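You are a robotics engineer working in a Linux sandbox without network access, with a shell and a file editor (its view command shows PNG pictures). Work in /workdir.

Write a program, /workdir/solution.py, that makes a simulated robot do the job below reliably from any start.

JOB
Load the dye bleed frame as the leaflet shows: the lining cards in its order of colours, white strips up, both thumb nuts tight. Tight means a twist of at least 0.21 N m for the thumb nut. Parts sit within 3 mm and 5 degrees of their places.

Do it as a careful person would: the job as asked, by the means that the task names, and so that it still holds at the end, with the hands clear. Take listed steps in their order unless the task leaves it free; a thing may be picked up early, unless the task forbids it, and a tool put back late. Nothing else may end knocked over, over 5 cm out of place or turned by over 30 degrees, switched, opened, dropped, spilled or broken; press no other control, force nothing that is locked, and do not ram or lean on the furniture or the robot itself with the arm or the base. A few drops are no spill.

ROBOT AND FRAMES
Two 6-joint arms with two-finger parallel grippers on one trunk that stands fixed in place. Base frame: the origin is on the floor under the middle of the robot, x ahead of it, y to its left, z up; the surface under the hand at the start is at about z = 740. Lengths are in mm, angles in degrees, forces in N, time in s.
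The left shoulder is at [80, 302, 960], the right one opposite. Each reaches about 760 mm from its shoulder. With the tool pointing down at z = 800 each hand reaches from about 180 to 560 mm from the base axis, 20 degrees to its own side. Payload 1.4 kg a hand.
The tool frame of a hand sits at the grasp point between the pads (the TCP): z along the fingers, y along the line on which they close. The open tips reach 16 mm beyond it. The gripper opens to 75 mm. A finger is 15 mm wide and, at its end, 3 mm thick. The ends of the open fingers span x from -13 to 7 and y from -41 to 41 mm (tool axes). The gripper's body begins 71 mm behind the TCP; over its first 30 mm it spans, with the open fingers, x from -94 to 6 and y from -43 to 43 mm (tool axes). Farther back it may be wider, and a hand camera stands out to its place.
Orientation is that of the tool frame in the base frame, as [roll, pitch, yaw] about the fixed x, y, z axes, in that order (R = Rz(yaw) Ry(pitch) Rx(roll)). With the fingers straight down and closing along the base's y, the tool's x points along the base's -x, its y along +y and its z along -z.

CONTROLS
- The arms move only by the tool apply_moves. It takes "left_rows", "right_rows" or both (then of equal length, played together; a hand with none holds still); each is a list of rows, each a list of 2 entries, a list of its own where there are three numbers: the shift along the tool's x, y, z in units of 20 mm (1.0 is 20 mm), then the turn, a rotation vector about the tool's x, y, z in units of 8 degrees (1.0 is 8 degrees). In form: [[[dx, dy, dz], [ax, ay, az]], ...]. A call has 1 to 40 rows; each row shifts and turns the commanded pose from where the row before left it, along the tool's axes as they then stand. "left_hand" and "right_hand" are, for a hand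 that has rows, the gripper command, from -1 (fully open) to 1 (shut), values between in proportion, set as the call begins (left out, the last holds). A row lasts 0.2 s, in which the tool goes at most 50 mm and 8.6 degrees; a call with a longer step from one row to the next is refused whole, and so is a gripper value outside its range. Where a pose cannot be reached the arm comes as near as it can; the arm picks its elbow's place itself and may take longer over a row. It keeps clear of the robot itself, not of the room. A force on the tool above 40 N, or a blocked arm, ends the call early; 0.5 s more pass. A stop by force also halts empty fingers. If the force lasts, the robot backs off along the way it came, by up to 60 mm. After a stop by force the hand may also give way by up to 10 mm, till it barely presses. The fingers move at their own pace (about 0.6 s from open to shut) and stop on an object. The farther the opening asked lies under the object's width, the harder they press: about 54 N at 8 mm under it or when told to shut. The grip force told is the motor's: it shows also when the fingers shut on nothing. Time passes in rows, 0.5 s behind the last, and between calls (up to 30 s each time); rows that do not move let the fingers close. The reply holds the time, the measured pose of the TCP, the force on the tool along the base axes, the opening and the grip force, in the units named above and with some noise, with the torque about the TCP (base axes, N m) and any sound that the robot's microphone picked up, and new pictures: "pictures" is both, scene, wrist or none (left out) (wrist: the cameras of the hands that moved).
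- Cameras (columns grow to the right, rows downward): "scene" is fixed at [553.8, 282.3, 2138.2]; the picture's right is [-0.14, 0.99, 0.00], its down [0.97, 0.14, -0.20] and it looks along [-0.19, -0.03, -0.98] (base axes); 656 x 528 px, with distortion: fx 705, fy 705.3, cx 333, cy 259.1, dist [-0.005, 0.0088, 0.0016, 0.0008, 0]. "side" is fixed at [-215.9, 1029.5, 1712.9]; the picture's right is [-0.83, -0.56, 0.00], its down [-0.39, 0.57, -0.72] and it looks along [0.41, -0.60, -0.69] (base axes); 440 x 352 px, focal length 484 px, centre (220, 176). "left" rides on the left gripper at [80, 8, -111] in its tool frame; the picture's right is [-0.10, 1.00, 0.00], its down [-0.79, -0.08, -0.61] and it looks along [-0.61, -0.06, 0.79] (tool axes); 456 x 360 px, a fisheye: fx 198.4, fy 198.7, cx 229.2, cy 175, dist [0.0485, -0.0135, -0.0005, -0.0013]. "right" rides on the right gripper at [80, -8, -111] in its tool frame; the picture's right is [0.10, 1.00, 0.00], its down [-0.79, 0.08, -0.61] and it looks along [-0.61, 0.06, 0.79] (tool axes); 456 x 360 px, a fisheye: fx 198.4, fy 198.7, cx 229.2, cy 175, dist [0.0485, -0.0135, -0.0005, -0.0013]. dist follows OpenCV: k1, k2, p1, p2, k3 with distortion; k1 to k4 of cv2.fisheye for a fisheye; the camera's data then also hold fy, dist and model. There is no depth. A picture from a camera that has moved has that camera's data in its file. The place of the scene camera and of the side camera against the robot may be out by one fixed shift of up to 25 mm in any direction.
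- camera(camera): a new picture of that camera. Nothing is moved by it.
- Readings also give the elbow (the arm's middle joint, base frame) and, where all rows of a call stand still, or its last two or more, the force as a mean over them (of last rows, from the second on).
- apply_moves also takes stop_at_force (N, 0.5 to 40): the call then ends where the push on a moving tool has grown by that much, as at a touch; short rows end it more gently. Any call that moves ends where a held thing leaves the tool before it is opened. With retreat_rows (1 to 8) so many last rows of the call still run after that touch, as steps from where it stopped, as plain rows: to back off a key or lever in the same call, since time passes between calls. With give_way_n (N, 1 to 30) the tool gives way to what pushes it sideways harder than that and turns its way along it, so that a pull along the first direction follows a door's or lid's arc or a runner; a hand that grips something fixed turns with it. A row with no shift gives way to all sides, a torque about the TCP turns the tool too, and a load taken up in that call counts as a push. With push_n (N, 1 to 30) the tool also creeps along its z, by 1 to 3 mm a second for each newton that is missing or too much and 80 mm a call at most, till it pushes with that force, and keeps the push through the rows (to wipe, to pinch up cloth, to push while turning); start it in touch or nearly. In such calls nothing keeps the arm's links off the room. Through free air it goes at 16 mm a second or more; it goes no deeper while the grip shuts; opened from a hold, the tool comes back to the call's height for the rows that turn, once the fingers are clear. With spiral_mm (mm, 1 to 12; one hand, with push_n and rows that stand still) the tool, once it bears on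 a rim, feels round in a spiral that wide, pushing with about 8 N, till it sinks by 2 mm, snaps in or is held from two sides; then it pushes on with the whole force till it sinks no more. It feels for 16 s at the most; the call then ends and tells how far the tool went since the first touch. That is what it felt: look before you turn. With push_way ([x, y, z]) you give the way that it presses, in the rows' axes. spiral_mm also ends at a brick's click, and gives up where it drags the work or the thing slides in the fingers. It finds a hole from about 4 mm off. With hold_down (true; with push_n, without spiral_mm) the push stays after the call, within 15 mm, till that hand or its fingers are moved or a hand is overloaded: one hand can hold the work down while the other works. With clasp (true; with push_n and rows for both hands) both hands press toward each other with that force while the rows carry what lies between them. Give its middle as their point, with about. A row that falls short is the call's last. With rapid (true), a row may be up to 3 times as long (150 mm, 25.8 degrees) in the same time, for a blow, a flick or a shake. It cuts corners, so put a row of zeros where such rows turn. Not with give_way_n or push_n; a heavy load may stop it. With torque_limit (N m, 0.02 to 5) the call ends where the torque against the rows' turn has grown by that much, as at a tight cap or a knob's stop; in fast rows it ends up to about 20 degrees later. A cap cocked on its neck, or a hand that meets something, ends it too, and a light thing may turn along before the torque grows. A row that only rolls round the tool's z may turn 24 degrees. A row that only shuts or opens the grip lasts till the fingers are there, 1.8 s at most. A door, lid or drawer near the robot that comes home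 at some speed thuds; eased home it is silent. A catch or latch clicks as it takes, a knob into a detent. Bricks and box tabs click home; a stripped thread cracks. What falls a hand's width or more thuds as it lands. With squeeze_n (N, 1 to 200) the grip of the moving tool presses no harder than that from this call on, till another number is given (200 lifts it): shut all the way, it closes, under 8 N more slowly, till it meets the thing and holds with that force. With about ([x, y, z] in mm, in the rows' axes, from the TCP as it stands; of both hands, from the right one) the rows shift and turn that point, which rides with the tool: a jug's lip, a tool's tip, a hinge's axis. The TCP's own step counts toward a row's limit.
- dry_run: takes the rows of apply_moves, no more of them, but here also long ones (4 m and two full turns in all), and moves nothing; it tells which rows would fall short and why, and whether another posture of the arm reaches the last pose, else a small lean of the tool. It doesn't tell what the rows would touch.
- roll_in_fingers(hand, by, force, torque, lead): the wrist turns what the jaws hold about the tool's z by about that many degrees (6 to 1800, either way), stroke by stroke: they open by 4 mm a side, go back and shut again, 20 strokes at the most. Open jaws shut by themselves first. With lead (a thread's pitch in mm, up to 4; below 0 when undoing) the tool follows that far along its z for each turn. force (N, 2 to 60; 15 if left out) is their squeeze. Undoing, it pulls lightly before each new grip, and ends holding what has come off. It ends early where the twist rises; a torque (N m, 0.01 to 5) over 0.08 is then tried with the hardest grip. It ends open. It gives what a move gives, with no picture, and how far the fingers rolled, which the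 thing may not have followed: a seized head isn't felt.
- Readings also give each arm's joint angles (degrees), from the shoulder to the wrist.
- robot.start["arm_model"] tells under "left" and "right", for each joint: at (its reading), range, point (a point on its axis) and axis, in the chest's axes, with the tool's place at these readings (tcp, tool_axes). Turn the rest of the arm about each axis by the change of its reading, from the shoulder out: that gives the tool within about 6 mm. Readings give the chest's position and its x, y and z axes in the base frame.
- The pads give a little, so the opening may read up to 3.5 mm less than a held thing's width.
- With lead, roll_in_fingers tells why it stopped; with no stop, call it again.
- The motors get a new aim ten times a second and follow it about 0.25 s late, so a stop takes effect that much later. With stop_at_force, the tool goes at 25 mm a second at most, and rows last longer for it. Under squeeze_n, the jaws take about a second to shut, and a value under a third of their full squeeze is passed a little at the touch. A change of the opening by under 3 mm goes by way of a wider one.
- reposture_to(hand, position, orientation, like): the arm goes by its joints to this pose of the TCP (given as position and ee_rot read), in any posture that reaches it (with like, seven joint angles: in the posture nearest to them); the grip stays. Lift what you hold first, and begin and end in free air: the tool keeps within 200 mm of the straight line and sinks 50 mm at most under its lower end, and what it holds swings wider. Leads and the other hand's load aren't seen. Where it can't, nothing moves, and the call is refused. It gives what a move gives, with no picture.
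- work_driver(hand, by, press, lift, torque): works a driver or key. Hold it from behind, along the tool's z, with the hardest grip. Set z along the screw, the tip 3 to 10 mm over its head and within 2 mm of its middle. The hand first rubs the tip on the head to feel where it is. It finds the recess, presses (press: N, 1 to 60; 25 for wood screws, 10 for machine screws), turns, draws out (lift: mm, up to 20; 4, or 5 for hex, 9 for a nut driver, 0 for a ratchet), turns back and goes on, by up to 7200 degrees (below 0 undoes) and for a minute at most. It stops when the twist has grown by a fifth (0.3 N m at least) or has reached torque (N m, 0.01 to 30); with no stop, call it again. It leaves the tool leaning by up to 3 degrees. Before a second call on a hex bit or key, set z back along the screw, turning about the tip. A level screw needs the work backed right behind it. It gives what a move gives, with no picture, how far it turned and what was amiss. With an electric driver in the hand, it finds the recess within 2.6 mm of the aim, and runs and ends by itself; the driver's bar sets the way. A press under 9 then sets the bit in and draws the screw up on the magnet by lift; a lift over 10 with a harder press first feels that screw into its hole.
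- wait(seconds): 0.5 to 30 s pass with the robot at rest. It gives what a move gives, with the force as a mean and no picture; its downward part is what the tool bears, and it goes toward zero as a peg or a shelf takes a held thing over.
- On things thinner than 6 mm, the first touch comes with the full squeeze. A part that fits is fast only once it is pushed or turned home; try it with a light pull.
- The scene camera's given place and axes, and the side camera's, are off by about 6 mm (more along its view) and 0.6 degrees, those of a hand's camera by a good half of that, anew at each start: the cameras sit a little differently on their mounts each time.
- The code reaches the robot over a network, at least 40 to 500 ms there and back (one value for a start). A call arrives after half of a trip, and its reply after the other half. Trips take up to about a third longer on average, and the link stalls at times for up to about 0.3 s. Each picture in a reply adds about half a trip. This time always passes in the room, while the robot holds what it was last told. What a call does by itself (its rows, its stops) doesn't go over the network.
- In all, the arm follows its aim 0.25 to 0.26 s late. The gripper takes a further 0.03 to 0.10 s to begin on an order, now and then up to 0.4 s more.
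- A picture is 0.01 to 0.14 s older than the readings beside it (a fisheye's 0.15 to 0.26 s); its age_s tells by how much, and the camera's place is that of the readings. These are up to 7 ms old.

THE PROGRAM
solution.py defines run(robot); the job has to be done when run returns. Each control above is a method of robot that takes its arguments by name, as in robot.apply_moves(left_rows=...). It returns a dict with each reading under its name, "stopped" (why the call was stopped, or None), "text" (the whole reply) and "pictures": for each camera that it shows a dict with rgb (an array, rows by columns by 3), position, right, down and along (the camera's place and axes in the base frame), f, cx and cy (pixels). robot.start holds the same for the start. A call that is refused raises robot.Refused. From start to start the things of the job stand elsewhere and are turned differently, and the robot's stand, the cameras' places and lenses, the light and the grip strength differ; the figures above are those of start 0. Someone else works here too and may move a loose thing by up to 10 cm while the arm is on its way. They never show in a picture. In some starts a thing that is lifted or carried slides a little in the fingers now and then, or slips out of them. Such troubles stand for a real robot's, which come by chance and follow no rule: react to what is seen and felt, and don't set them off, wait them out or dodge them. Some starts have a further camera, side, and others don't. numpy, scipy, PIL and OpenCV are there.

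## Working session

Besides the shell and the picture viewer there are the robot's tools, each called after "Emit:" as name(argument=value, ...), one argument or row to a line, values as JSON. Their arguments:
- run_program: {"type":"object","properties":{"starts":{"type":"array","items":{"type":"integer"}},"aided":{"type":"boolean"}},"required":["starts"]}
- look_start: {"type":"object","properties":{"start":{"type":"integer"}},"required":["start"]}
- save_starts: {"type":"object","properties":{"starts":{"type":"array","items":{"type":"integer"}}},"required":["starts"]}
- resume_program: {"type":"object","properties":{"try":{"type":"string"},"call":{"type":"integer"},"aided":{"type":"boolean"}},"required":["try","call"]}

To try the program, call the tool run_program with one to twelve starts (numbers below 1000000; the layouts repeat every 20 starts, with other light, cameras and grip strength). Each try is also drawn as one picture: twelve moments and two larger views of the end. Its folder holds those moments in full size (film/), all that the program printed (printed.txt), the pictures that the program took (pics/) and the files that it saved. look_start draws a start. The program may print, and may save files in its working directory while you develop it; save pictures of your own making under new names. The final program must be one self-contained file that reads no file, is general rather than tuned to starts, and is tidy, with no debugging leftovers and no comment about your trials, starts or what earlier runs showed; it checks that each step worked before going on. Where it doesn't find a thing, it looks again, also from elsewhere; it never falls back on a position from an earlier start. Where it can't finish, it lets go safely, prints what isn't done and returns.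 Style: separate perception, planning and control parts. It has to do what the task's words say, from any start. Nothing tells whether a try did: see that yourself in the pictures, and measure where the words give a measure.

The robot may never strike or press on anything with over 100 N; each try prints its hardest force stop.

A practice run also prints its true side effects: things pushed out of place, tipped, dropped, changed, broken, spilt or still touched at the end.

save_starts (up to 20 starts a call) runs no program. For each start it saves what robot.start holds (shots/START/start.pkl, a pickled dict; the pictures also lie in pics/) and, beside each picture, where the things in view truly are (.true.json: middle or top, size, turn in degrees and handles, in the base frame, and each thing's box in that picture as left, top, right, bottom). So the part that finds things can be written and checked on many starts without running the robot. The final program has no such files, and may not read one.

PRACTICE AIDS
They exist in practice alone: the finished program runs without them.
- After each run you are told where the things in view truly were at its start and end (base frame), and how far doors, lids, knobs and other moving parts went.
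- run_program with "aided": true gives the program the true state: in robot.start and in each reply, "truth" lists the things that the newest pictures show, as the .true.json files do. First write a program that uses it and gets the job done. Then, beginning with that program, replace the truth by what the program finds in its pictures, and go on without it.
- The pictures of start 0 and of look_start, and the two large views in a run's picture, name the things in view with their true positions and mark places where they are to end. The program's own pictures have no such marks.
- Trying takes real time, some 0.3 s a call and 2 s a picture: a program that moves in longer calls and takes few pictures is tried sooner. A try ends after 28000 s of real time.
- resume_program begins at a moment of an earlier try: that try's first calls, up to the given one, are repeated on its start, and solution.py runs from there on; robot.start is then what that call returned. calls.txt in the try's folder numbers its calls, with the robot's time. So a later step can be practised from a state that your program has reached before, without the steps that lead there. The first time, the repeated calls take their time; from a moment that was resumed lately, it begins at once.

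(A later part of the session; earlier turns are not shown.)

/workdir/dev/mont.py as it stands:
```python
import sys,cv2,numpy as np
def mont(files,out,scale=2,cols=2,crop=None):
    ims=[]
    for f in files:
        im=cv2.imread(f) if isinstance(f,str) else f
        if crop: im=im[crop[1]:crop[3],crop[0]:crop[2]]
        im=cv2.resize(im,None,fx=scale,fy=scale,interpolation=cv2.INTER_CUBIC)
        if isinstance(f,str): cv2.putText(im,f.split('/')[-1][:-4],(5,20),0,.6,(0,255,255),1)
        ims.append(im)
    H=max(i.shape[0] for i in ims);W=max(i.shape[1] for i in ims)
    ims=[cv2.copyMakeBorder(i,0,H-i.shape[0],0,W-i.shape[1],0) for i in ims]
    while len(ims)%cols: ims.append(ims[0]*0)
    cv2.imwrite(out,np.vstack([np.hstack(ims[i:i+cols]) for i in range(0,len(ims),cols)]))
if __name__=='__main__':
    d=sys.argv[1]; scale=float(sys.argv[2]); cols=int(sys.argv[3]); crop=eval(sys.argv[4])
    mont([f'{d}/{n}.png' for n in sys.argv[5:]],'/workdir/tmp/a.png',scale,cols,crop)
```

Emit:
run_program(
  starts=[0,10,2],
  aided=true,
)

```text
start 0: the program ran to its end; ended at 114 s after 51 calls; force stops 0; side effects: none; picture: runs/005_start0/film.png
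truly, at the start (base frame, mm): frame base middle [488.0, 318.0, 783.0], turned -13.0 degrees; red lining card middle [415.0, -114.0, 753.0], turned -87.0 degrees; acrylic plate middle [337.0, 470.0, 755.0], turned -69.0 degrees; green lining card middle [309.0, -9.0, 753.0], turned -87.0 degrees; acrylic plate middle [298.0, 573.0, 755.0], turned -69.0 degrees; yellow lining card middle [409.0, -4.0, 753.0], turned -87.0 degrees; acrylic plate middle [431.0, 506.0, 755.0], turned -69.0 degrees; acrylic plate middle [524.0, 541.0, 755.0], turned -69.0 degrees; purple lining card middle [315.0, -119.0, 753.0], turned -87.0 degrees; guide pin middle [322.0, 250.0, 774.0], turned -94.0 degrees; guide pin middle [320.0, 206.0, 774.0], turned -94.0 degrees; guide pin middle [317.0, 162.0, 774.0], turned -94.0 degrees; acrylic plate middle [392.0, 609.0, 755.0], turned -69.0 degrees; guide pin middle [314.0, 118.0, 774.0], turned -94.0 degrees; brass washer middle [273.0, 217.0, 753.0], turned -94.0 degrees; brass washer middle [270.0, 157.0, 753.0], turned -94.0 degrees
truly, at the end (base frame, mm): frame base middle [488.0, 318.0, 783.0], turned -13.0 degrees; red lining card middle [415.0, -114.0, 753.0], turned -87.0 degrees; acrylic plate middle [337.0, 470.0, 755.0], turned -69.0 degrees; green lining card middle [309.0, -9.0, 753.0], turned -87.0 degrees; acrylic plate middle [298.0, 573.0, 755.0], turned -69.0 degrees; yellow lining card middle [409.0, -4.0, 753.0], turned -87.0 degrees; acrylic plate middle [431.0, 506.0, 755.0], turned -69.0 degrees; acrylic plate middle [524.0, 541.0, 755.0], turned -69.0 degrees; purple lining card middle [315.0, -119.0, 753.0], turned -87.0 degrees; guide pin middle [322.0, 250.0, 774.0], turned -94.0 degrees; guide pin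 middle [320.0, 206.0, 774.0], turned -94.0 degrees; guide pin middle [317.0, 162.0, 774.0], turned -94.0 degrees; acrylic plate middle [392.0, 609.0, 755.0], turned -69.0 degrees; guide pin middle [314.0, 118.0, 774.0], turned -94.0 degrees; brass washer middle [273.0, 217.0, 753.0], turned -94.0 degrees; brass washer middle [270.0, 157.0, 753.0], turned -94.0 degrees
0.9] F [-1.6, -1.5, 0.7] M [-0.02, 0.03, -0.02] w 75.0 0.0 q [26.7, 29.6, 0.0, 106.0, 15.9, 47.6, -51.1] 
shape 1.6s t 84.6 right p [422.8 -38.2 823.4] err [2.8 1.8 3.4] [-0.59 -0.81 -0.06] F [1.8, -0.5, 0.3] M [0.0, 0.0, 0.01] w 75.0 0.0 q [18.6, 35.6, 0.0, 119.1, -15.7, 27.7, -46.4] 
shape 1.5s t 86.6 right p [417.5 -29.8 880.2] err [-2.5  0.2  0.2] [ 0.3   0.08 -0.04] F [-2.1, -0.9, -0.1] M [0.07, 0.02, 0.03] w 75.0 0.0 q [30.4, 29.5, 0.0, 92.4, 38.3, 60.1, -54.2] 
mid 0.5s t 87.5 left p [415.6  93.4 819.6] err [ -4.4   3.4 -10.4] [ 0.3  1.1 -0. ] F [1.4, -0.4, -1.6] M [0.04, -0.04, -0.03] w 74.8 0.0 q [27.3, 47.6, 0.0, 74.4, 59.1, 89.8, 27.2] 
shape 1.4s t 89.5 right p [442.1 -46.6 825.6] err [2.1 3.4 5.6] [-0.26 -1.16 -0.15] F [-0.3, -0.6, 1.4] M [-0.01, 0.02, -0.05] w 75.0 0.1 q [15.4, 39.5, 0.0, 116.6, -21.0, 21.9, -44.1] 
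mid 1.6s t 92.8 left p [399.1 132.1 826. ] err [-0.9  2.1 -4. ] [0.3 0.7 0.8] F [1.8, -0.8, 0.7] M [0.06, 0.02, -0.01] w 74.8 0.0 q [31.9, 36.0, 0.0, 92.9, 51.8, 89.9, -57.3] 
shape 1.0s t 94.0 right p [402.8 -85.  818.4] err [ 2.8  5.  -1.6] [-0.5  -0.32 -0.26] F [0.5, 1.2, -1.3] M [-0.01, 0.0, 0.0] w 75.0 0.1 q [11.0, 34.4, 0.0, 126.6, -16.2, 19.1, -53.6] 
mid 1.4s t 97.4 left p [396.6 250.3 892.9] err [-3.4  0.3 -7.1] [ 0.2  0.7 -0.8] F [-1.2, -0.1, -0.9] M [-0.01, 0.0, -0.03] w 74.8 0.0 q [7.6, 27.6, 0.0, 90.2, 63.0, 90.1, 6.8] 
cards 1.9s t 100.0 right p [407.7  -5.2 824.1] err [-1.3 -1.2  4.1] [ 0.5  -0.38  0.39] F [-3.1, -2.2, -0.2] M [0.03, -0.01, 0.02] w 75.0 0.0 q [40.2, 43.5, 0.0, 79.3, 46.8, 78.4, -49.2] 
cards 1.8s t 102.2 right p [406.6  -6.  823.8] err [-2.4 -2.  -6.2] [-0.58  1.12  0.4 ] F [1.2, 0.3, -0.2] M [0.02, 0.03, 0.01] w 75.0 0.1 q [40.2, 43.6, 0.0, 79.4, 43.3, 88.4, -4.9] 
cards 1.5s t 104.5 right p [447.6 -50.5 822.8] err [-1.4  3.5  2.8] [ 0.39 -0.2   0.6 ] F [-4.4, -1.9, 0.4] M [-0.01, -0.03, 0.05] w 75.0 0.2 q [32.7, 44.2, 0.0, 78.7, 44.0, 97.7, 31.3] 
cards 2.7s t 107.9 right p [499.  -32.4 805.1] err [0.  1.6 5.1] [-0.2  -0.77 -0.41] F [-5.1, -2.4, 0.1] M [-0.03, -0.03, -0.05] w 75.0 0.0 q [31.5, 61.3, 0.0, 50.8, 59.3, 77.9, -57.3] 
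cards 1.4s t 110.0 right p [319.7 -35.3 797.7] err [ 0.7 -1.3 -2.3] [-0.2   0.87  0.23] F [1.7, 2.1, -0.3] M [-0.02, 0.04, 0.03] w 75.0 0.0 q [45.3, 30.4, 0.0, 108.5, 31.1, 79.0, -43.8] 
cards 2.4s t 114.4 right p [405.2 -80.7 831.5] err [-3.8  3.3  1.5] [ 0.39 -0.1   0.6 ] F [-1.8, -1.5, -0.3] M [0.03, 0.02, 0.03] w 75.0 0.0 q [32.4, 33.9, 0.0, 93.8, 44.8, 102.9, 60.9]

start 10: the program ran to its end; ended at 129 s after 51 calls; force stops 0; side effects: none; picture: runs/005_start10/film.png
truly, at the start (base frame, mm): frame base middle [476.0, 226.0, 783.0], turned -42.0 degrees; red lining card middle [444.0, -92.0, 753.0], turned -88.0 degrees; acrylic plate middle [319.0, 523.0, 755.0], turned -94.0 degrees; green lining card middle [340.0, 14.0, 753.0], turned -88.0 degrees; acrylic plate middle [327.0, 633.0, 755.0], turned -94.0 degrees; yellow lining card middle [440.0, 18.0, 753.0], turned -88.0 degrees; acrylic plate middle [418.0, 516.0, 755.0], turned -94.0 degrees; acrylic plate middle [518.0, 509.0, 755.0], turned -94.0 degrees; purple lining card middle [344.0, -95.0, 753.0], turned -88.0 degrees; guide pin middle [316.0, 276.0, 774.0], turned -90.0 degrees; guide pin middle [316.0, 232.0, 774.0], turned -90.0 degrees; guide pin middle [316.0, 188.0, 774.0], turned -90.0 degrees; acrylic plate middle [426.0, 625.0, 755.0], turned -94.0 degrees; guide pin middle [316.0, 144.0, 774.0], turned -90.0 degrees; brass washer middle [269.0, 239.0, 753.0], turned -90.0 degrees; brass washer middle [269.0, 179.0, 753.0], turned -90.0 degrees
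truly, at the end (base frame, mm): frame base middle [476.0, 226.0, 783.0], turned -42.0 degrees; red lining card middle [444.0, -92.0, 753.0], turned -88.0 degrees; acrylic plate middle [319.0, 523.0, 755.0], turned -94.0 degrees; green lining card middle [340.0, 14.0, 753.0], turned -88.0 degrees; acrylic plate middle [327.0, 633.0, 755.0], turned -94.0 degrees; yellow lining card middle [440.0, 18.0, 753.0], turned -88.0 degrees; acrylic plate middle [418.0, 516.0, 755.0], turned -94.0 degrees; acrylic plate middle [518.0, 509.0, 755.0], turned -94.0 degrees; purple lining card middle [344.0, -95.0, 753.0], turned -88.0 degrees; guide pin middle [316.0, 276.0, 774.0], turned -90.0 degrees; guide pin middle [316.0, 232.0, 774.0], turned -90.0 degrees; guide pin middle [316.0, 188.0, 774.0], turned -90.0 degrees; acrylic plate middle [426.0, 625.0, 755.0], turned -94.0 degrees; guide pin middle [316.0, 144.0, 774.0], turned -90.0 degrees; brass washer middle [269.0, 239.0, 753.0], turned -90.0 degrees; brass washer middle [269.0, 179.0, 753.0], turned -90.0 degrees
M [-0.03, 0.05, -0.05] w 75.0 0.0 q [26.8, 29.3, 0.0, 105.7, 17.5, 47.5, -51.2] 
shape 1.4s t 95.6 right p [421.8 -37.8 825. ] err [1.8 2.2 5. ] [-0.27 -1.18  0.01] F [0.3, 0.4, 1.8] M [-0.04, 0.01, -0.09] w 75.0 0.0 q [18.7, 35.2, 0.0, 119.6, -16.4, 27.6, -46.3] 
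shape 1.8s t 97.9 right p [417.9 -31.1 877.9] err [-2.1 -1.1 -2.1] [0.2  0.33 0.03] F [-1.4, -0.5, -0.7] M [0.05, -0.01, -0.01] w 75.0 0.2 q [30.2, 29.9, 0.0, 92.3, 38.5, 59.9, -54.5] 
mid 0.8s t 99.5 left p [413.7  93.3 817.7] err [ -6.3   3.3 -12.3] [ 0.4  1.2 -0.1] F [-0.9, -1.1, -0.7] M [0.02, -0.01, 0.0] w 74.2 0.0 q [27.4, 47.6, 0.0, 74.9, 58.8, 89.8, 27.3] 
shape 1.8s t 101.8 right p [443.9 -49.  826. ] err [3.9 1.  6. ] [-0.38 -0.88  0.02] F [-0.1, -0.5, 1.3] M [-0.03, 0.03, -0.06] w 75.0 0.0 q [14.9, 39.5, 0.0, 115.9, -19.0, 21.5, -45.2] 
mid 1.6s t 105.3 left p [399.8 131.7 826.8] err [-0.2  1.7 -3.2] [0.4 0.8 0.7] F [4.1, -2.2, -0.3] M [0.0, 0.04, 0.08] w 74.2 0.0 q [31.9, 36.1, 0.0, 92.6, 52.1, 89.9, -57.4] 
shape 1.4s t 106.7 right p [401.2 -90.1 817. ] err [ 1.2 -0.1 -3. ] [-0.6   0.08 -0.21] F [1.0, 0.0, -1.8] M [-0.04, -0.02, -0.05] w 75.0 0.1 q [10.2, 34.3, 0.0, 126.5, -13.8, 18.7, -55.6] 
mid 1.6s t 110.2 left p [396.6 249.2 894.4] err [-3.4 -0.8 -5.6] [ 0.21  1.   -0.8 ] F [-0.7, -0.2, -1.4] M [-0.02, -0.03, -0.04] w 74.2 0.0 q [7.8, 27.9, 0.0, 89.6, 63.6, 90.1, 7.0] 
cards 1.8s t 113.0 right p [437.6  16.4 823.5] err [-2.4 -1.6  3.5] [ 0.4  -0.19  0.45] F [-2.8, -3.4, 0.6] M [0.03, 0.02, 0.04] w 75.0 0.0 q [39.9, 53.0, 0.0, 62.4, 54.6, 78.3, -49.6] 
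cards 2.1s t 115.6 right p [436.6  17.2 823.5] err [-3.4 -0.8 -6.5] [-0.51  1.05  0.4 ] F [2.2, 0.2, -0.5] M [-0.01, 0.02, 0.06] w 75.0 0.0 q [40.0, 53.0, 0.0, 62.5, 50.7, 88.3, -5.2] 
cards 1.7s t 118.1 right p [477.2 -29.7 824. ] err [-2.8  2.3  4. ] [ 0.39 -0.1   0.7 ] F [-2.8, -1.5, 0.1] M [0.03, -0.01, 0.04] w 75.0 0.0 q [32.9, 53.3, 0.0, 61.8, 51.8, 97.6, 31.4] 
cards 2.2s t 121.5 right p [515.9 -16.3 800.2] err [-14.1  -4.3   0.2] [ -0.91   0.88 -12.3 ] F [0.8, 0.7, -0.9] M [-0.05, 0.03, -0.02] w 75.0 0.1 q [31.9, 77.8, 0.0, 19.3, 73.6, 79.5, -44.9] 
cards 2.2s t 123.9 right p [346.9  23.5 809.6] err [-3.1 35.5  9.6] [  1.66  -0.55 -11.61] F [-1.6, -2.6, -0.2] M [0.02, 0.04, 0.01] w 75.0 0.0 q [48.2, 38.3, 0.0, 92.4, 34.7, 82.0, -29.2] 
cards 3.1s t 128.7 right p [419.8 -42.3 835.5] err [-20.2  19.7   5.5] [  0.43  -0.06 -11.5 ] F [-1.8, -1.4, -0.9] M [0.03, 0.0, 0.0] w 75.0 0.1 q [35.6, 41.7, 0.0, 79.5, 55.0, 104.3, 76.6]

start 2: the program ran to its end; ended at 130 s after 51 calls; force stops 0; side effects: none; picture: runs/005_start2/film.png
truly, at the start (base frame, mm): frame base middle [480.0, 274.0, 783.0], turned 40.0 degrees; red lining card middle [423.0, -126.0, 753.0], turned -86.0 degrees; acrylic plate middle [330.0, 432.0, 755.0], turned -87.0 degrees; green lining card middle [315.0, -23.0, 753.0], turned -86.0 degrees; acrylic plate middle [325.0, 542.0, 755.0], turned -87.0 degrees; yellow lining card middle [415.0, -17.0, 753.0], turned -86.0 degrees; acrylic plate middle [430.0, 437.0, 755.0], turned -87.0 degrees; acrylic plate middle [530.0, 442.0, 755.0], turned -87.0 degrees; purple lining card middle [323.0, -133.0, 753.0], turned -86.0 degrees; guide pin middle [339.0, 300.0, 774.0], turned -88.0 degrees; guide pin middle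 [341.0, 256.0, 774.0], turned -88.0 degrees; guide pin middle [342.0, 212.0, 774.0], turned -88.0 degrees; acrylic plate middle [425.0, 547.0, 755.0], turned -87.0 degrees; guide pin middle [344.0, 168.0, 774.0], turned -88.0 degrees; brass washer middle [293.0, 262.0, 753.0], turned -88.0 degrees; brass washer middle [295.0, 202.0, 753.0], turned -88.0 degrees
truly, at the end (base frame, mm): frame base middle [480.0, 274.0, 783.0], turned 40.0 degrees; red lining card middle [423.0, -126.0, 753.0], turned -86.0 degrees; acrylic plate middle [330.0, 432.0, 755.0], turned -87.0 degrees; green lining card middle [315.0, -23.0, 753.0], turned -86.0 degrees; acrylic plate middle [325.0, 542.0, 755.0], turned -87.0 degrees; yellow lining card middle [415.0, -17.0, 753.0], turned -86.0 degrees; acrylic plate middle [430.0, 437.0, 755.0], turned -87.0 degrees; acrylic plate middle [530.0, 442.0, 755.0], turned -87.0 degrees; purple lining card middle [323.0, -133.0, 753.0], turned -86.0 degrees; guide pin middle [339.0, 300.0, 774.0], turned -88.0 degrees; guide pin middle [341.0, 256.0, 774.0], turned -88.0 degrees; guide pin middle [342.0, 212.0, 774.0], turned -88.0 degrees; acrylic plate middle [425.0, 547.0, 755.0], turned -87.0 degrees; guide pin middle [344.0, 168.0, 774.0], turned -88.0 degrees; brass washer middle [293.0, 262.0, 753.0], turned -88.0 degrees; brass washer middle [295.0, 202.0, 753.0], turned -88.0 degrees
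-2.5, -1.3, -0.2] M [-0.01, 0.04, -0.03] w 75.0 0.0 q [26.5, 29.2, 0.0, 105.8, 16.9, 47.7, -51.2] 
shape 1.5s t 95.5 right p [424.5 -38.9 825.2] err [4.5 1.1 5.2] [-0.39 -0.66 -0.18] F [0.6, -0.1, 2.1] M [-0.03, -0.02, -0.02] w 75.0 0.0 q [18.4, 35.5, 0.0, 118.7, -15.1, 27.4, -46.5] 
shape 1.8s t 97.8 right p [419.1 -32.  881.1] err [-0.9 -2.   1.1] [ 0.4   0.08 -0.14] F [-3.6, -1.8, 0.4] M [0.0, -0.01, 0.0] w 75.0 0.1 q [30.0, 29.5, 0.0, 92.2, 38.7, 59.9, -54.5] 
mid 0.9s t 99.5 left p [416.   92.2 818.9] err [ -4.    2.2 -11.1] [ 0.3  1.  -0.2] F [-0.5, -0.5, -1.3] M [-0.03, -0.01, -0.04] w 74.4 0.2 q [27.4, 47.8, 0.0, 74.2, 59.0, 89.8, 27.2] 
shape 1.8s t 101.8 right p [442.9 -47.1 823.6] err [2.9 2.9 3.6] [-0.48 -0.85 -0.09] F [-0.6, 0.5, 0.1] M [-0.03, 0.0, -0.02] w 75.0 0.2 q [15.3, 39.9, 0.0, 116.2, -20.4, 21.9, -44.4] 
mid 1.5s t 105.4 left p [399.3 132.1 826.3] err [-0.7  2.1 -3.7] [0.2 0.8 0.7] F [2.3, -1.8, -1.1] M [0.02, 0.03, 0.01] w 74.4 0.1 q [31.8, 36.1, 0.0, 92.8, 51.9, 89.8, -57.5] 
shape 1.5s t 106.8 right p [402.4 -87.9 817.3] err [ 2.4  2.1 -2.7] [-0.6  -0.13 -0.18] F [1.4, 0.1, -1.0] M [-0.04, 0.01, -0.03] w 75.0 0.1 q [10.6, 34.5, 0.0, 126.4, -14.7, 18.9, -54.8] 
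mid 1.6s t 110.4 left p [397.7 247.4 893.5] err [-2.3 -2.6 -6.5] [ 0.2  0.9 -0.6] F [-1.3, -0.2, -0.2] M [0.03, -0.02, -0.02] w 74.4 0.0 q [8.0, 28.1, 0.0, 89.4, 63.4, 90.1, 7.3] 
cards 1.9s t 113.3 right p [415.3 -18.8 822.4] err [ 0.3 -1.8  2.4] [ 0.8  -0.29  0.32] F [-1.9, -1.7, -0.6] M [0.04, 0.0, 0.0] w 75.0 0.0 q [38.1, 43.1, 0.0, 80.4, 46.4, 77.7, -51.2] 
cards 2.0s t 115.8 right p [414.7 -17.4 823.3] err [-0.3 -0.4 -6.7] [-0.09  0.91  0.25] F [0.4, 0.9, 0.0] M [0.02, 0.0, 0.02] w 75.0 0.2 q [38.3, 43.0, 0.0, 80.7, 42.1, 87.7, -6.6] 
cards 1.8s t 118.5 right p [453.2 -64.9 822.7] err [-1.8  2.1  2.7] [ 0.48 -0.2   0.73] F [-3.6, -1.6, 0.0] M [0.04, -0.01, 0.03] w 75.0 0.0 q [30.8, 43.5, 0.0, 79.9, 43.2, 97.1, 29.3] 
cards 2.5s t 122.2 right p [504.9 -46.1 805.5] err [-0.1  0.9  5.5] [ 0.1  -0.77 -0.41] F [-5.0, -1.8, -0.2] M [-0.01, -0.04, -0.04] w 75.0 0.1 q [29.7, 60.6, 0.0, 52.0, 59.1, 77.4, -59.1] 
cards 1.8s t 124.6 right p [324.1 -45.9 794.6] err [-0.9  1.1 -5.4] [-0.1   0.68  0.18] F [2.0, 1.5, -0.8] M [0.02, 0.04, 0.0] w 75.0 0.0 q [43.7, 29.9, 0.0, 110.1, 30.1, 78.8, -45.5] 
cards 3.0s t 129.3 right p [413.3 -95.3 832.8] err [-1.7  1.7  2.8] [ 0.32 -0.41  0.43] F [-2.0, -1.7, 0.0] M [0.02, -0.01, 0.01] w 75.0 0.0 q [30.1, 33.5, 0.0, 94.2, 44.1, 102.8, 58.8]
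```

```bash
ls /workdir/runs
```

```text
002_start1
003_start0
005_start0
005_start10
005_start2
```

```bash
cd /workdir && ls runs/005_start2/pics | grep right.png | tr '\n' ' '; python3 - <<'E'
import pickle,cv2,numpy as np,sys
sys.path.insert(0,'dev')
from mont import mont
L=pickle.load(open('runs/005_start2/log.pkl','rb'))
ims=[e['rep']['pictures']['right']['rgb'][:,:,::-1] for e in L if e['tag'].startswith('shape')]
ims=[(255*(i/255.)**.7).astype(np.uint8) for i in ims]
mont([ims[0],ims[1],ims[3],ims[4]],'tmp/a.png',3,2,(90,30,370,260))
E
```

```text
000_right.png 052_right.png 054_right.png 055_right.png 058_right.png 061_right.png 063_right.png 065_right.png 066_right.png 067_right.png 069_right.png 070_right.png 
```

View /workdir/tmp/a.png

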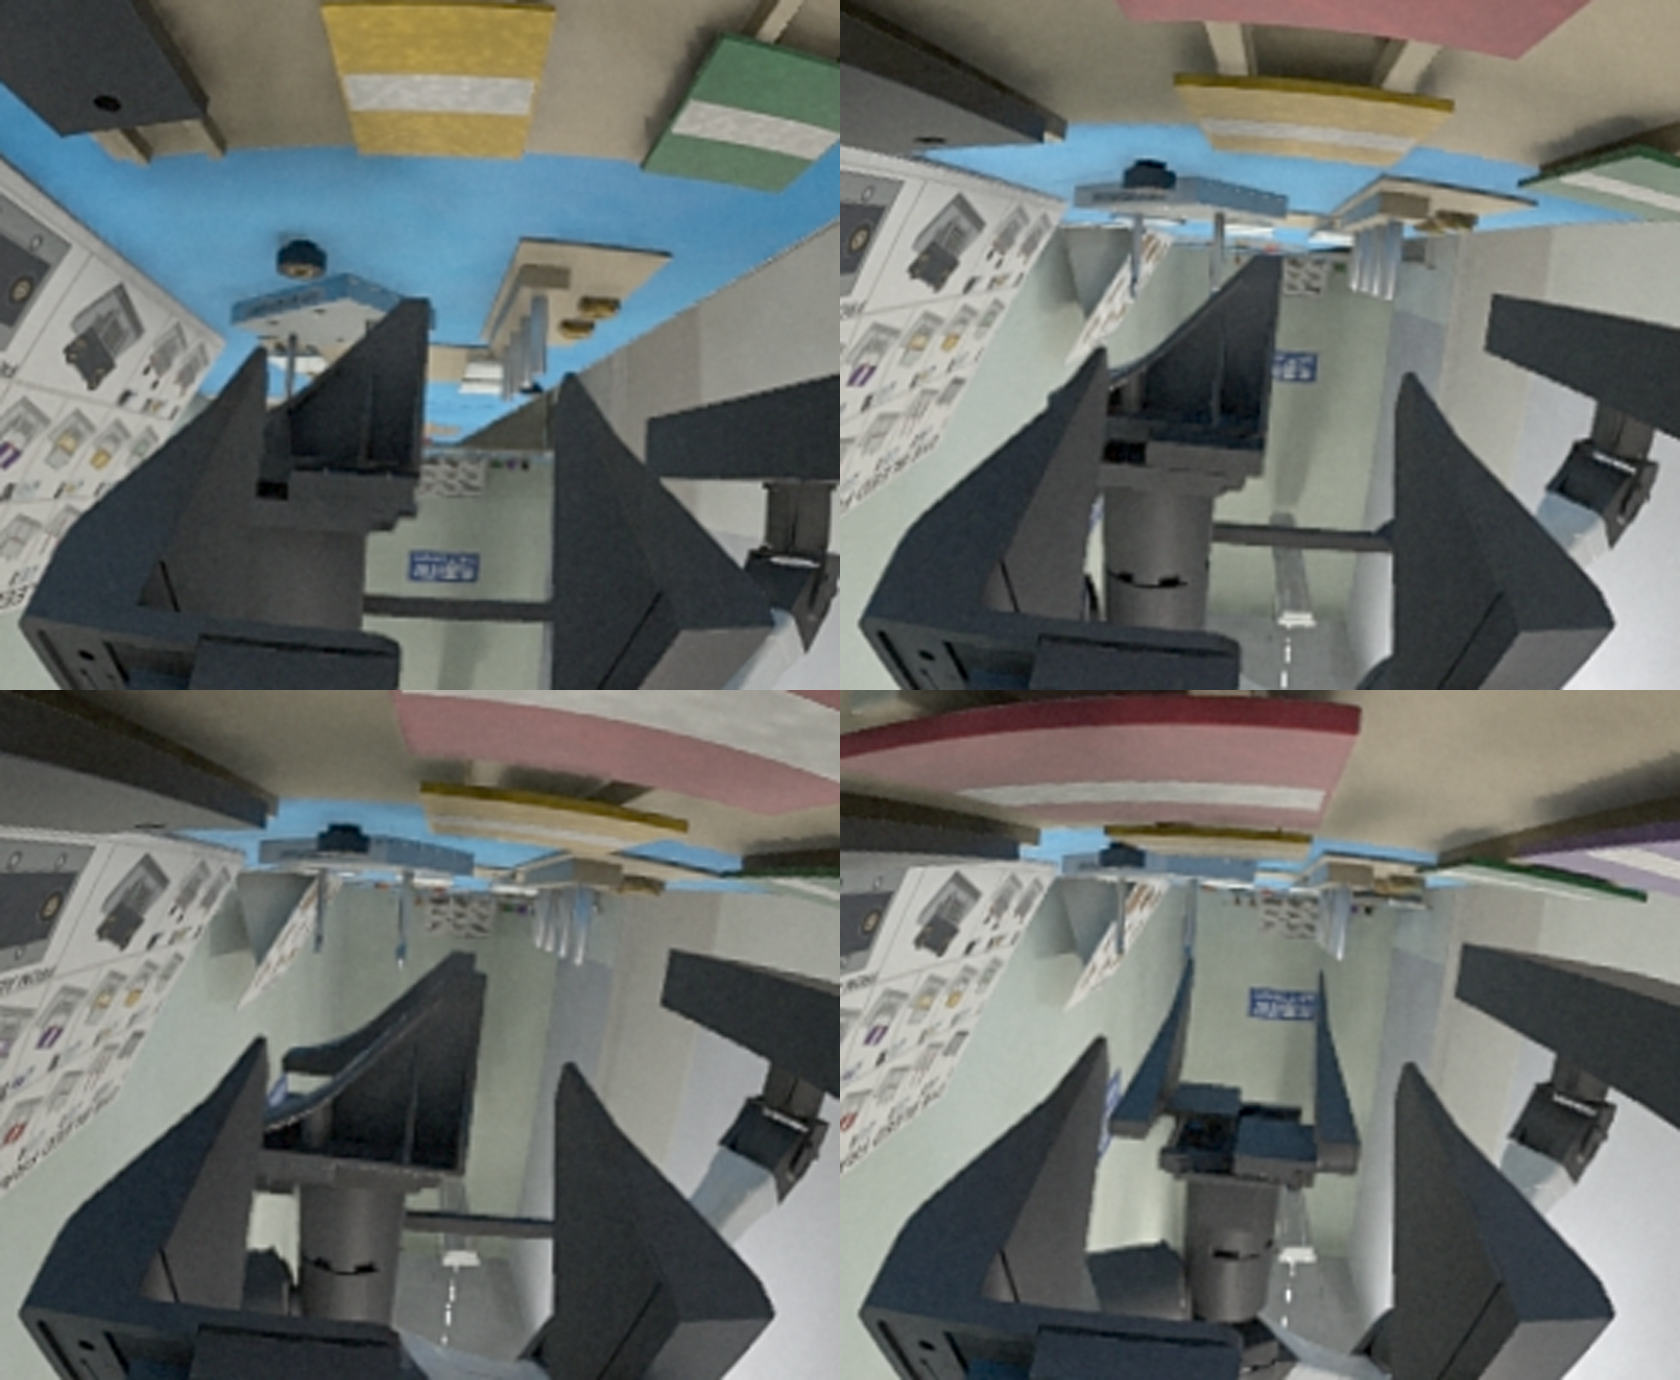

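```bash
cd /workdir && cat > dev/cam0.py <<'E'
import numpy as np, cv2
from scipy.spatial.transform import Rotation as Rot
np.set_printoptions(precision=2,suppress=True,linewidth=200)
def T(p=(0,0,0),R=None):
    M=np.eye(4);M[:3,3]=p
    if R is not None:M[:3,:3]=R
    return M
def tf(M,P): return np.asarray(P)@M[:3,:3].T+M[:3,3]
inv=np.linalg.inv
def Rz(a): return Rot.from_euler('z',a,degrees=True).as_matrix()
def campose(p):
    R=np.array([p['right'],p['down'],p['along']]).T
    return T(p['position'],Rot.from_matrix(R).as_matrix())
def toolpose(rep,h): return T(rep[h+'_position'],Rot.from_euler('xyz',rep[h+'_ee_rot'],degrees=True).as_matrix())
def proj(p,X):
    X=np.asarray(X,float); r=np.hypot(X[...,0],X[...,1])+1e-12
    th=np.arctan2(r,X[...,2]); k=p['dist']; t2=th*th
    s=th*(1+t2*(k[0]+t2*(k[1]+t2*(k[2]+t2*k[3]))))/r
    return np.stack([p['f']*s*X[...,0]+p['cx'],p['fy']*s*X[...,1]+p['cy']],-1)
def rays(p,uv):
    uv=np.asarray(uv,float); x=(uv[...,0]-p['cx'])/p['f']; y=(uv[...,1]-p['cy'])/p['fy']; d=np.hypot(x,y)+1e-12; th=d.copy();k=p['dist']
    for _ in range(10):
        t2=th*th; th=d/(1+t2*(k[0]+t2*(k[1]+t2*(k[2]+t2*k[3]))))
    return np.stack([np.sin(th)*x/d,np.sin(th)*y/d,np.cos(th)],-1)
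def warp(p,P,C=None):
    C=campose(p) if C is None else C
    uv=proj(p,tf(inv(C),P)).astype(np.float32)
    return cv2.remap(p['rgb'][:,:,::-1].copy(),uv[...,0],uv[...,1],cv2.INTER_CUBIC)
E
python3 - <<'E'
import pickle,sys
sys.path.insert(0,'dev')
from cam0 import *
out=[]
for run,k,yy in [('2',1,-1),('2',3,-38),('0',1,-1),('10',3,-38)]:
    L=pickle.load(open(f'runs/005_start{run}/log.pkl','rb'))
    E=[e for e in L if e['tag'].startswith('shape')]
    e=E[k];p=e['rep']['pictures']['right']
    Tl=toolpose(e['rep'],'left')
    xs=np.arange(-110,30,.2);zs=np.arange(-100,35,.2)
    X,Z=np.meshgrid(xs,zs)
    im=warp(p,tf(Tl,np.stack([X,X*0+yy,Z],-1)))
    im=(255*(im/255.)**.6).astype(np.uint8)
    for x in range(-110,30,10): cv2.line(im,(int((x+110)*5),0),(int((x+110)*5),800),(0,255,255) if x==0 else (0,160,0),1); cv2.putText(im,str(x),(int((x+110)*5),12),0,.4,(0,0,255))
    for z in range(-100,35,10): cv2.line(im,(0,int((z+100)*5)),(800,int((z+100)*5)),(0,255,255) if z==0 else (0,160,0),1); cv2.putText(im,str(z),(0,int((z+100)*5)),0,.4,(0,0,255))
    out.append(im)
cv2.imwrite('tmp/a.png',np.vstack([np.hstack(out[:2]),np.hstack(out[2:])]))
E
```

```text
(no output)
```

View /workdir/tmp/a.png

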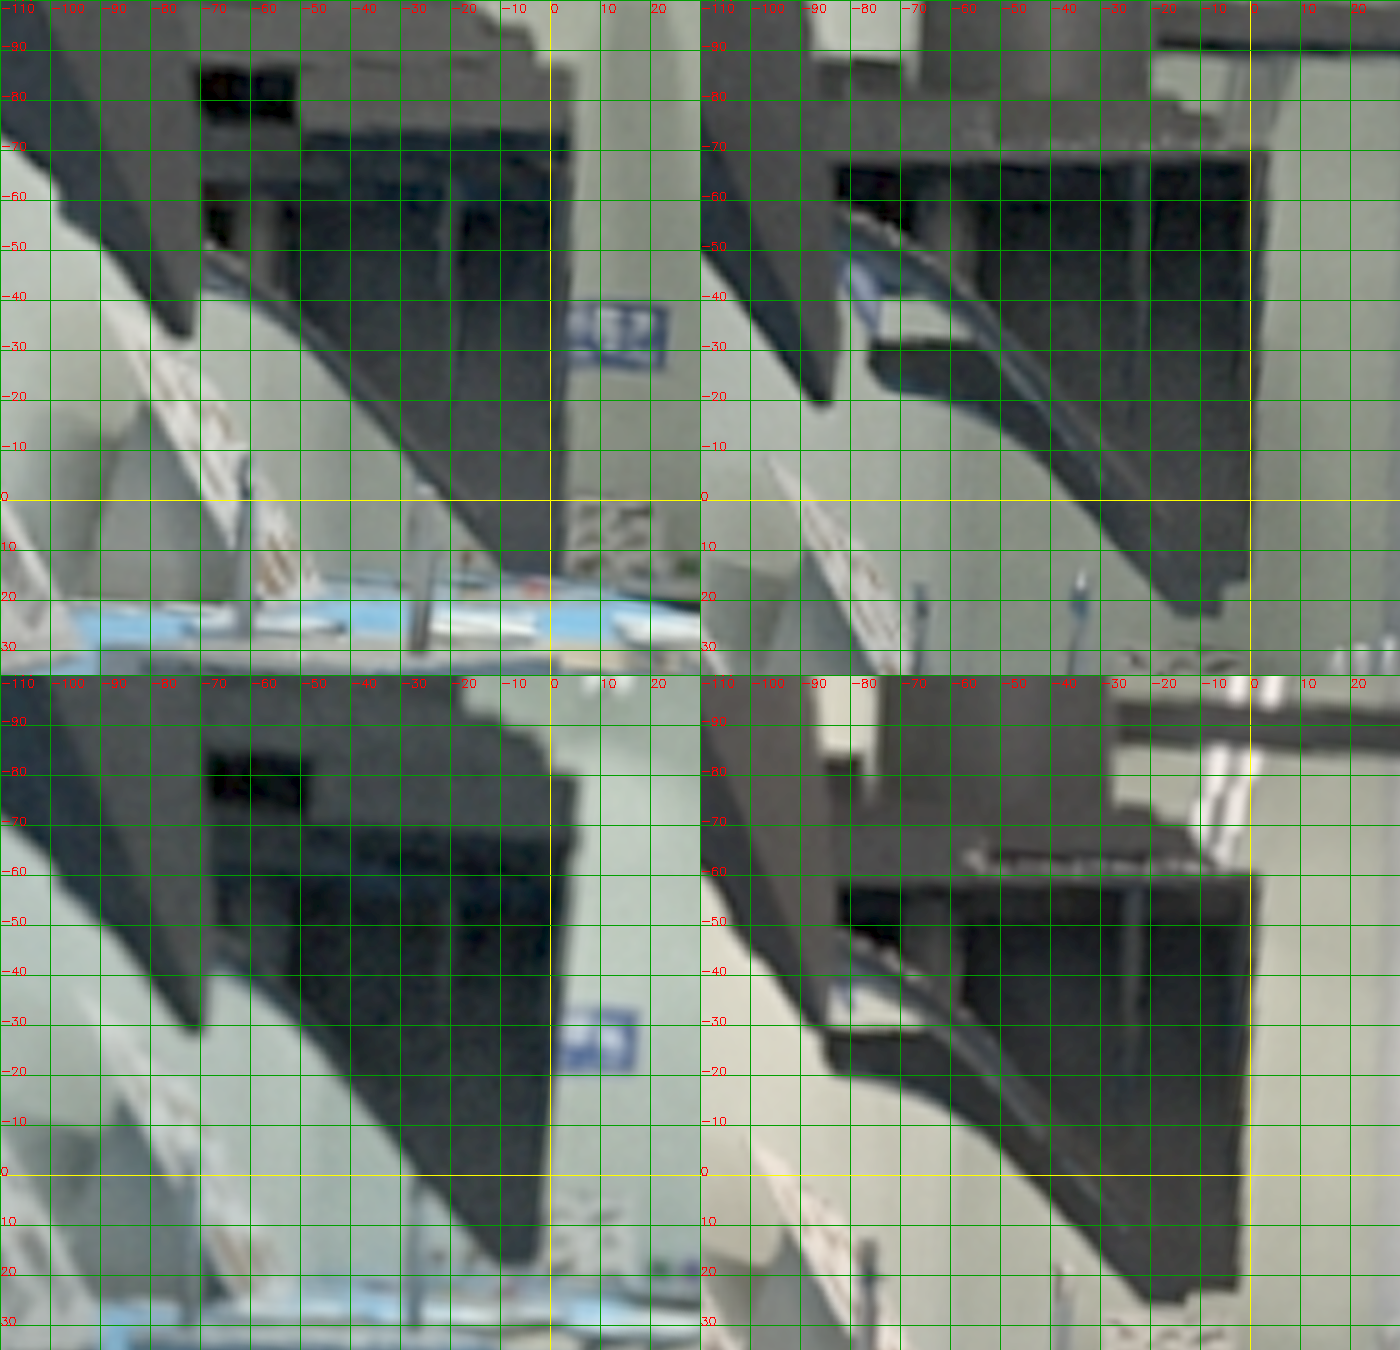

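```bash
cd /workdir && cat > dev/fit0.py <<'E'
from cam0 import *
from scipy.optimize import least_squares
def seg(a,b,step=2.5,trim=2):
    a=np.array(a,float);b=np.array(b,float);L=np.linalg.norm(b-a);t=(b-a)/L
    s=np.linspace(trim,L-trim,max(2,int(L/step)));return np.hstack([a+s[:,None]*t,np.tile(t,(len(s),1))])
def rect(l,w,z,step=2.5):
    c=[(l/2,w/2,z),(-l/2,w/2,z),(-l/2,-w/2,z),(l/2,-w/2,z)]
    return np.vstack([seg(c[i],c[(i+1)%4],step) for i in range(4)])
def circ(x,y,z,r,n=20):
    a=np.arange(n)*2*np.pi/n
    return np.stack([x+r*np.cos(a),y+r*np.sin(a),z+0*a,-np.sin(a),np.cos(a),0*a],1)
def pn(p,M,E):
    uv=proj(p,tf(M,E[:,:3]));t=proj(p,tf(M,E[:,:3]+.1*E[:,3:6]))-uv;t/=np.linalg.norm(t,axis=1)[:,None]+1e-12
    return uv,np.stack([t[:,1],-t[:,0]],1)
def prep(p):
    if 'img' not in p: p['img']=cv2.GaussianBlur(p['rgb'].astype(np.float32),(0,0),.6)
    return p['img']
def profile(p,uv,n,r):
    s=np.arange(-r-1,r+1.01,.25)
    q=(uv[:,None]+s[None,:,None]*n[:,None]).astype(np.float32)
    v=cv2.remap(prep(p),q[...,0],q[...,1],cv2.INTER_CUBIC)
    g=v[:,4:]-v[:,:-4]
    return s[2:-2],g
def find(p,uv,n,r):
    s,g=profile(p,uv,n,r);m=np.linalg.norm(g,axis=2)
    pk=(m[:,1:-1]>=m[:,2:])&(m[:,1:-1]>m[:,:-2])
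    sc=pk*np.sqrt(m[:,1:-1])*np.exp(-.5*(s[1:-1]/r)**2*2)
    k=sc.argmax(1)+1;i=np.arange(len(uv))
    w=np.zeros(len(uv));o=np.zeros(len(uv))
    for d in range(-3,4):
        kk=np.clip(k+d,0,len(s)-1);ww=np.maximum(m[i,kk]-.75*m[i,k],0);w+=ww;o+=ww*s[kk]
    ok=(sc.max(1)>0)&(m[i,k]>6)&(uv[:,0]>3)&(uv[:,0]<452)&(uv[:,1]>3)&(uv[:,1]<356)
    return o/(w+1e-9),m[i,k]*ok
def pert(x): return T(x[:3],Rot.from_rotvec(np.radians(x[3:6])).as_matrix())
def coarse(p,M,E,rng=9):
    img=cv2.GaussianBlur(p['rgb'].astype(np.float32),(0,0),1.5)
    gx=cv2.Sobel(img,cv2.CV_32F,1,0)/8;gy=cv2.Sobel(img,cv2.CV_32F,0,1)/8
    best=(-1,None)
    g=np.array([(a,b) for a in np.arange(-rng,rng+.1,.5) for b in np.arange(-rng,rng+.1,.5)])
    for c in np.arange(-6,6.1,1.5):
      for sc in (.96,1,1.04):
        Rs=Rot.from_rotvec(np.radians(np.c_[g,0*g[:,0]+c])).as_matrix()
        M2=M.copy();M2[:3,3]*=sc
        X=tf(M2,E[::3,:3]);_,n=pn(p,M2,E[::3])
        uv=proj(p,np.einsum('kij,nj->kni',Rs,X)).astype(np.float32)
        d=cv2.remap(gx,uv[...,0],uv[...,1],cv2.INTER_LINEAR)*n[None,:,0,None]+cv2.remap(gy,uv[...,0],uv[...,1],cv2.INTER_LINEAR)*n[None,:,1,None]
        s=np.sqrt(np.linalg.norm(d,axis=2)).mean(1);k=s.argmax()
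        if s[k]>best[0]:best=(s[k],T(R=Rs[k])@M2)
    return best[1]
def fit(p,M,E,radii=(4,3,2,1.5,1.2,1.2),mask=None):
    E0=E
    for r in radii:
        E=E0(M) if callable(E0) else E0
        uv,n=pn(p,M,E);o,m=find(p,uv,n,r);ok=m>0
        if mask is not None: ok&=~mask[np.clip(uv[:,1].astype(int),0,359),np.clip(uv[:,0].astype(int),0,455)]
        tg=uv+o[:,None]*n
        f=lambda x:np.r_[((proj(p,tf(M@pert(x),E[ok,:3]))-tg[ok])*n[ok]).sum(1),x*.02]
        res=least_squares(f,np.zeros(6),loss='cauchy',f_scale=r/5)
        M=M@pert(res.x)
    return M,dict(E=E,tg=tg,n=n,ok=ok,res=res.fun[:-6])
def draw(p,M,E,im=None,s=3,col=(0,0,255)):
    if im is None: im=cv2.resize(p['rgb'][:,:,::-1],None,fx=s,fy=s,interpolation=cv2.INTER_CUBIC)
    for u,v in proj(p,tf(M,E[:,:3])): cv2.circle(im,(int(round(((u+.5)*s-.5)*4)),int(round(((v+.5)*s-.5)*4))),4,col,-1,cv2.LINE_AA,2)
    return im
def truth(L):
    out={}
    for e in L:
        for t in e['rep'].get('truth') or []: out[(t['name'],tuple(t['centre']))]=t
    D={}
    for k,t in sorted(out.items()): D.setdefault(k[0],[]).append(T([*t['centre'][:2],740],Rz(t['yaw'])))
    return D
E
python3 - <<'E'
import pickle,sys
sys.path.insert(0,'dev')
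from fit0 import *
L=pickle.load(open('runs/005_start0/log.pkl','rb'));D=truth(L)
out=[]
for e in [e for e in L if e['tag'].startswith('base')][:8:2]:
    p=e['rep']['pictures']['left'];M=inv(campose(p))@D['frame base'][0]
    E=rect(130,96,16)
    M=coarse(p,M,E);M,info=fit(p,M,E)
    xs=np.arange(-75,75,.2);ys=np.arange(-60,60,.2);X,Y=np.meshgrid(xs,ys)
    im=warp(p,np.stack([X,Y,0*X+16],-1),inv(M))
    for x in range(-70,75,10): cv2.line(im,((x+75)*5,0),((x+75)*5,800),(0,255,255) if x==0 else (0,160,0),1)
    for y in range(-60,60,10): cv2.line(im,(0,(y+60)*5),(800,(y+60)*5),(0,255,255) if y==0 else (0,160,0),1)
    out.append(im); print(np.median(abs(info['res'])))
cv2.imwrite('tmp/a.png',np.vstack([np.hstack(out[:2]),np.hstack(out[2:])]))
E
```

```text
0.11594954174120282
0.08403337141014755
0.10500019955876384
0.07249923091142121
```

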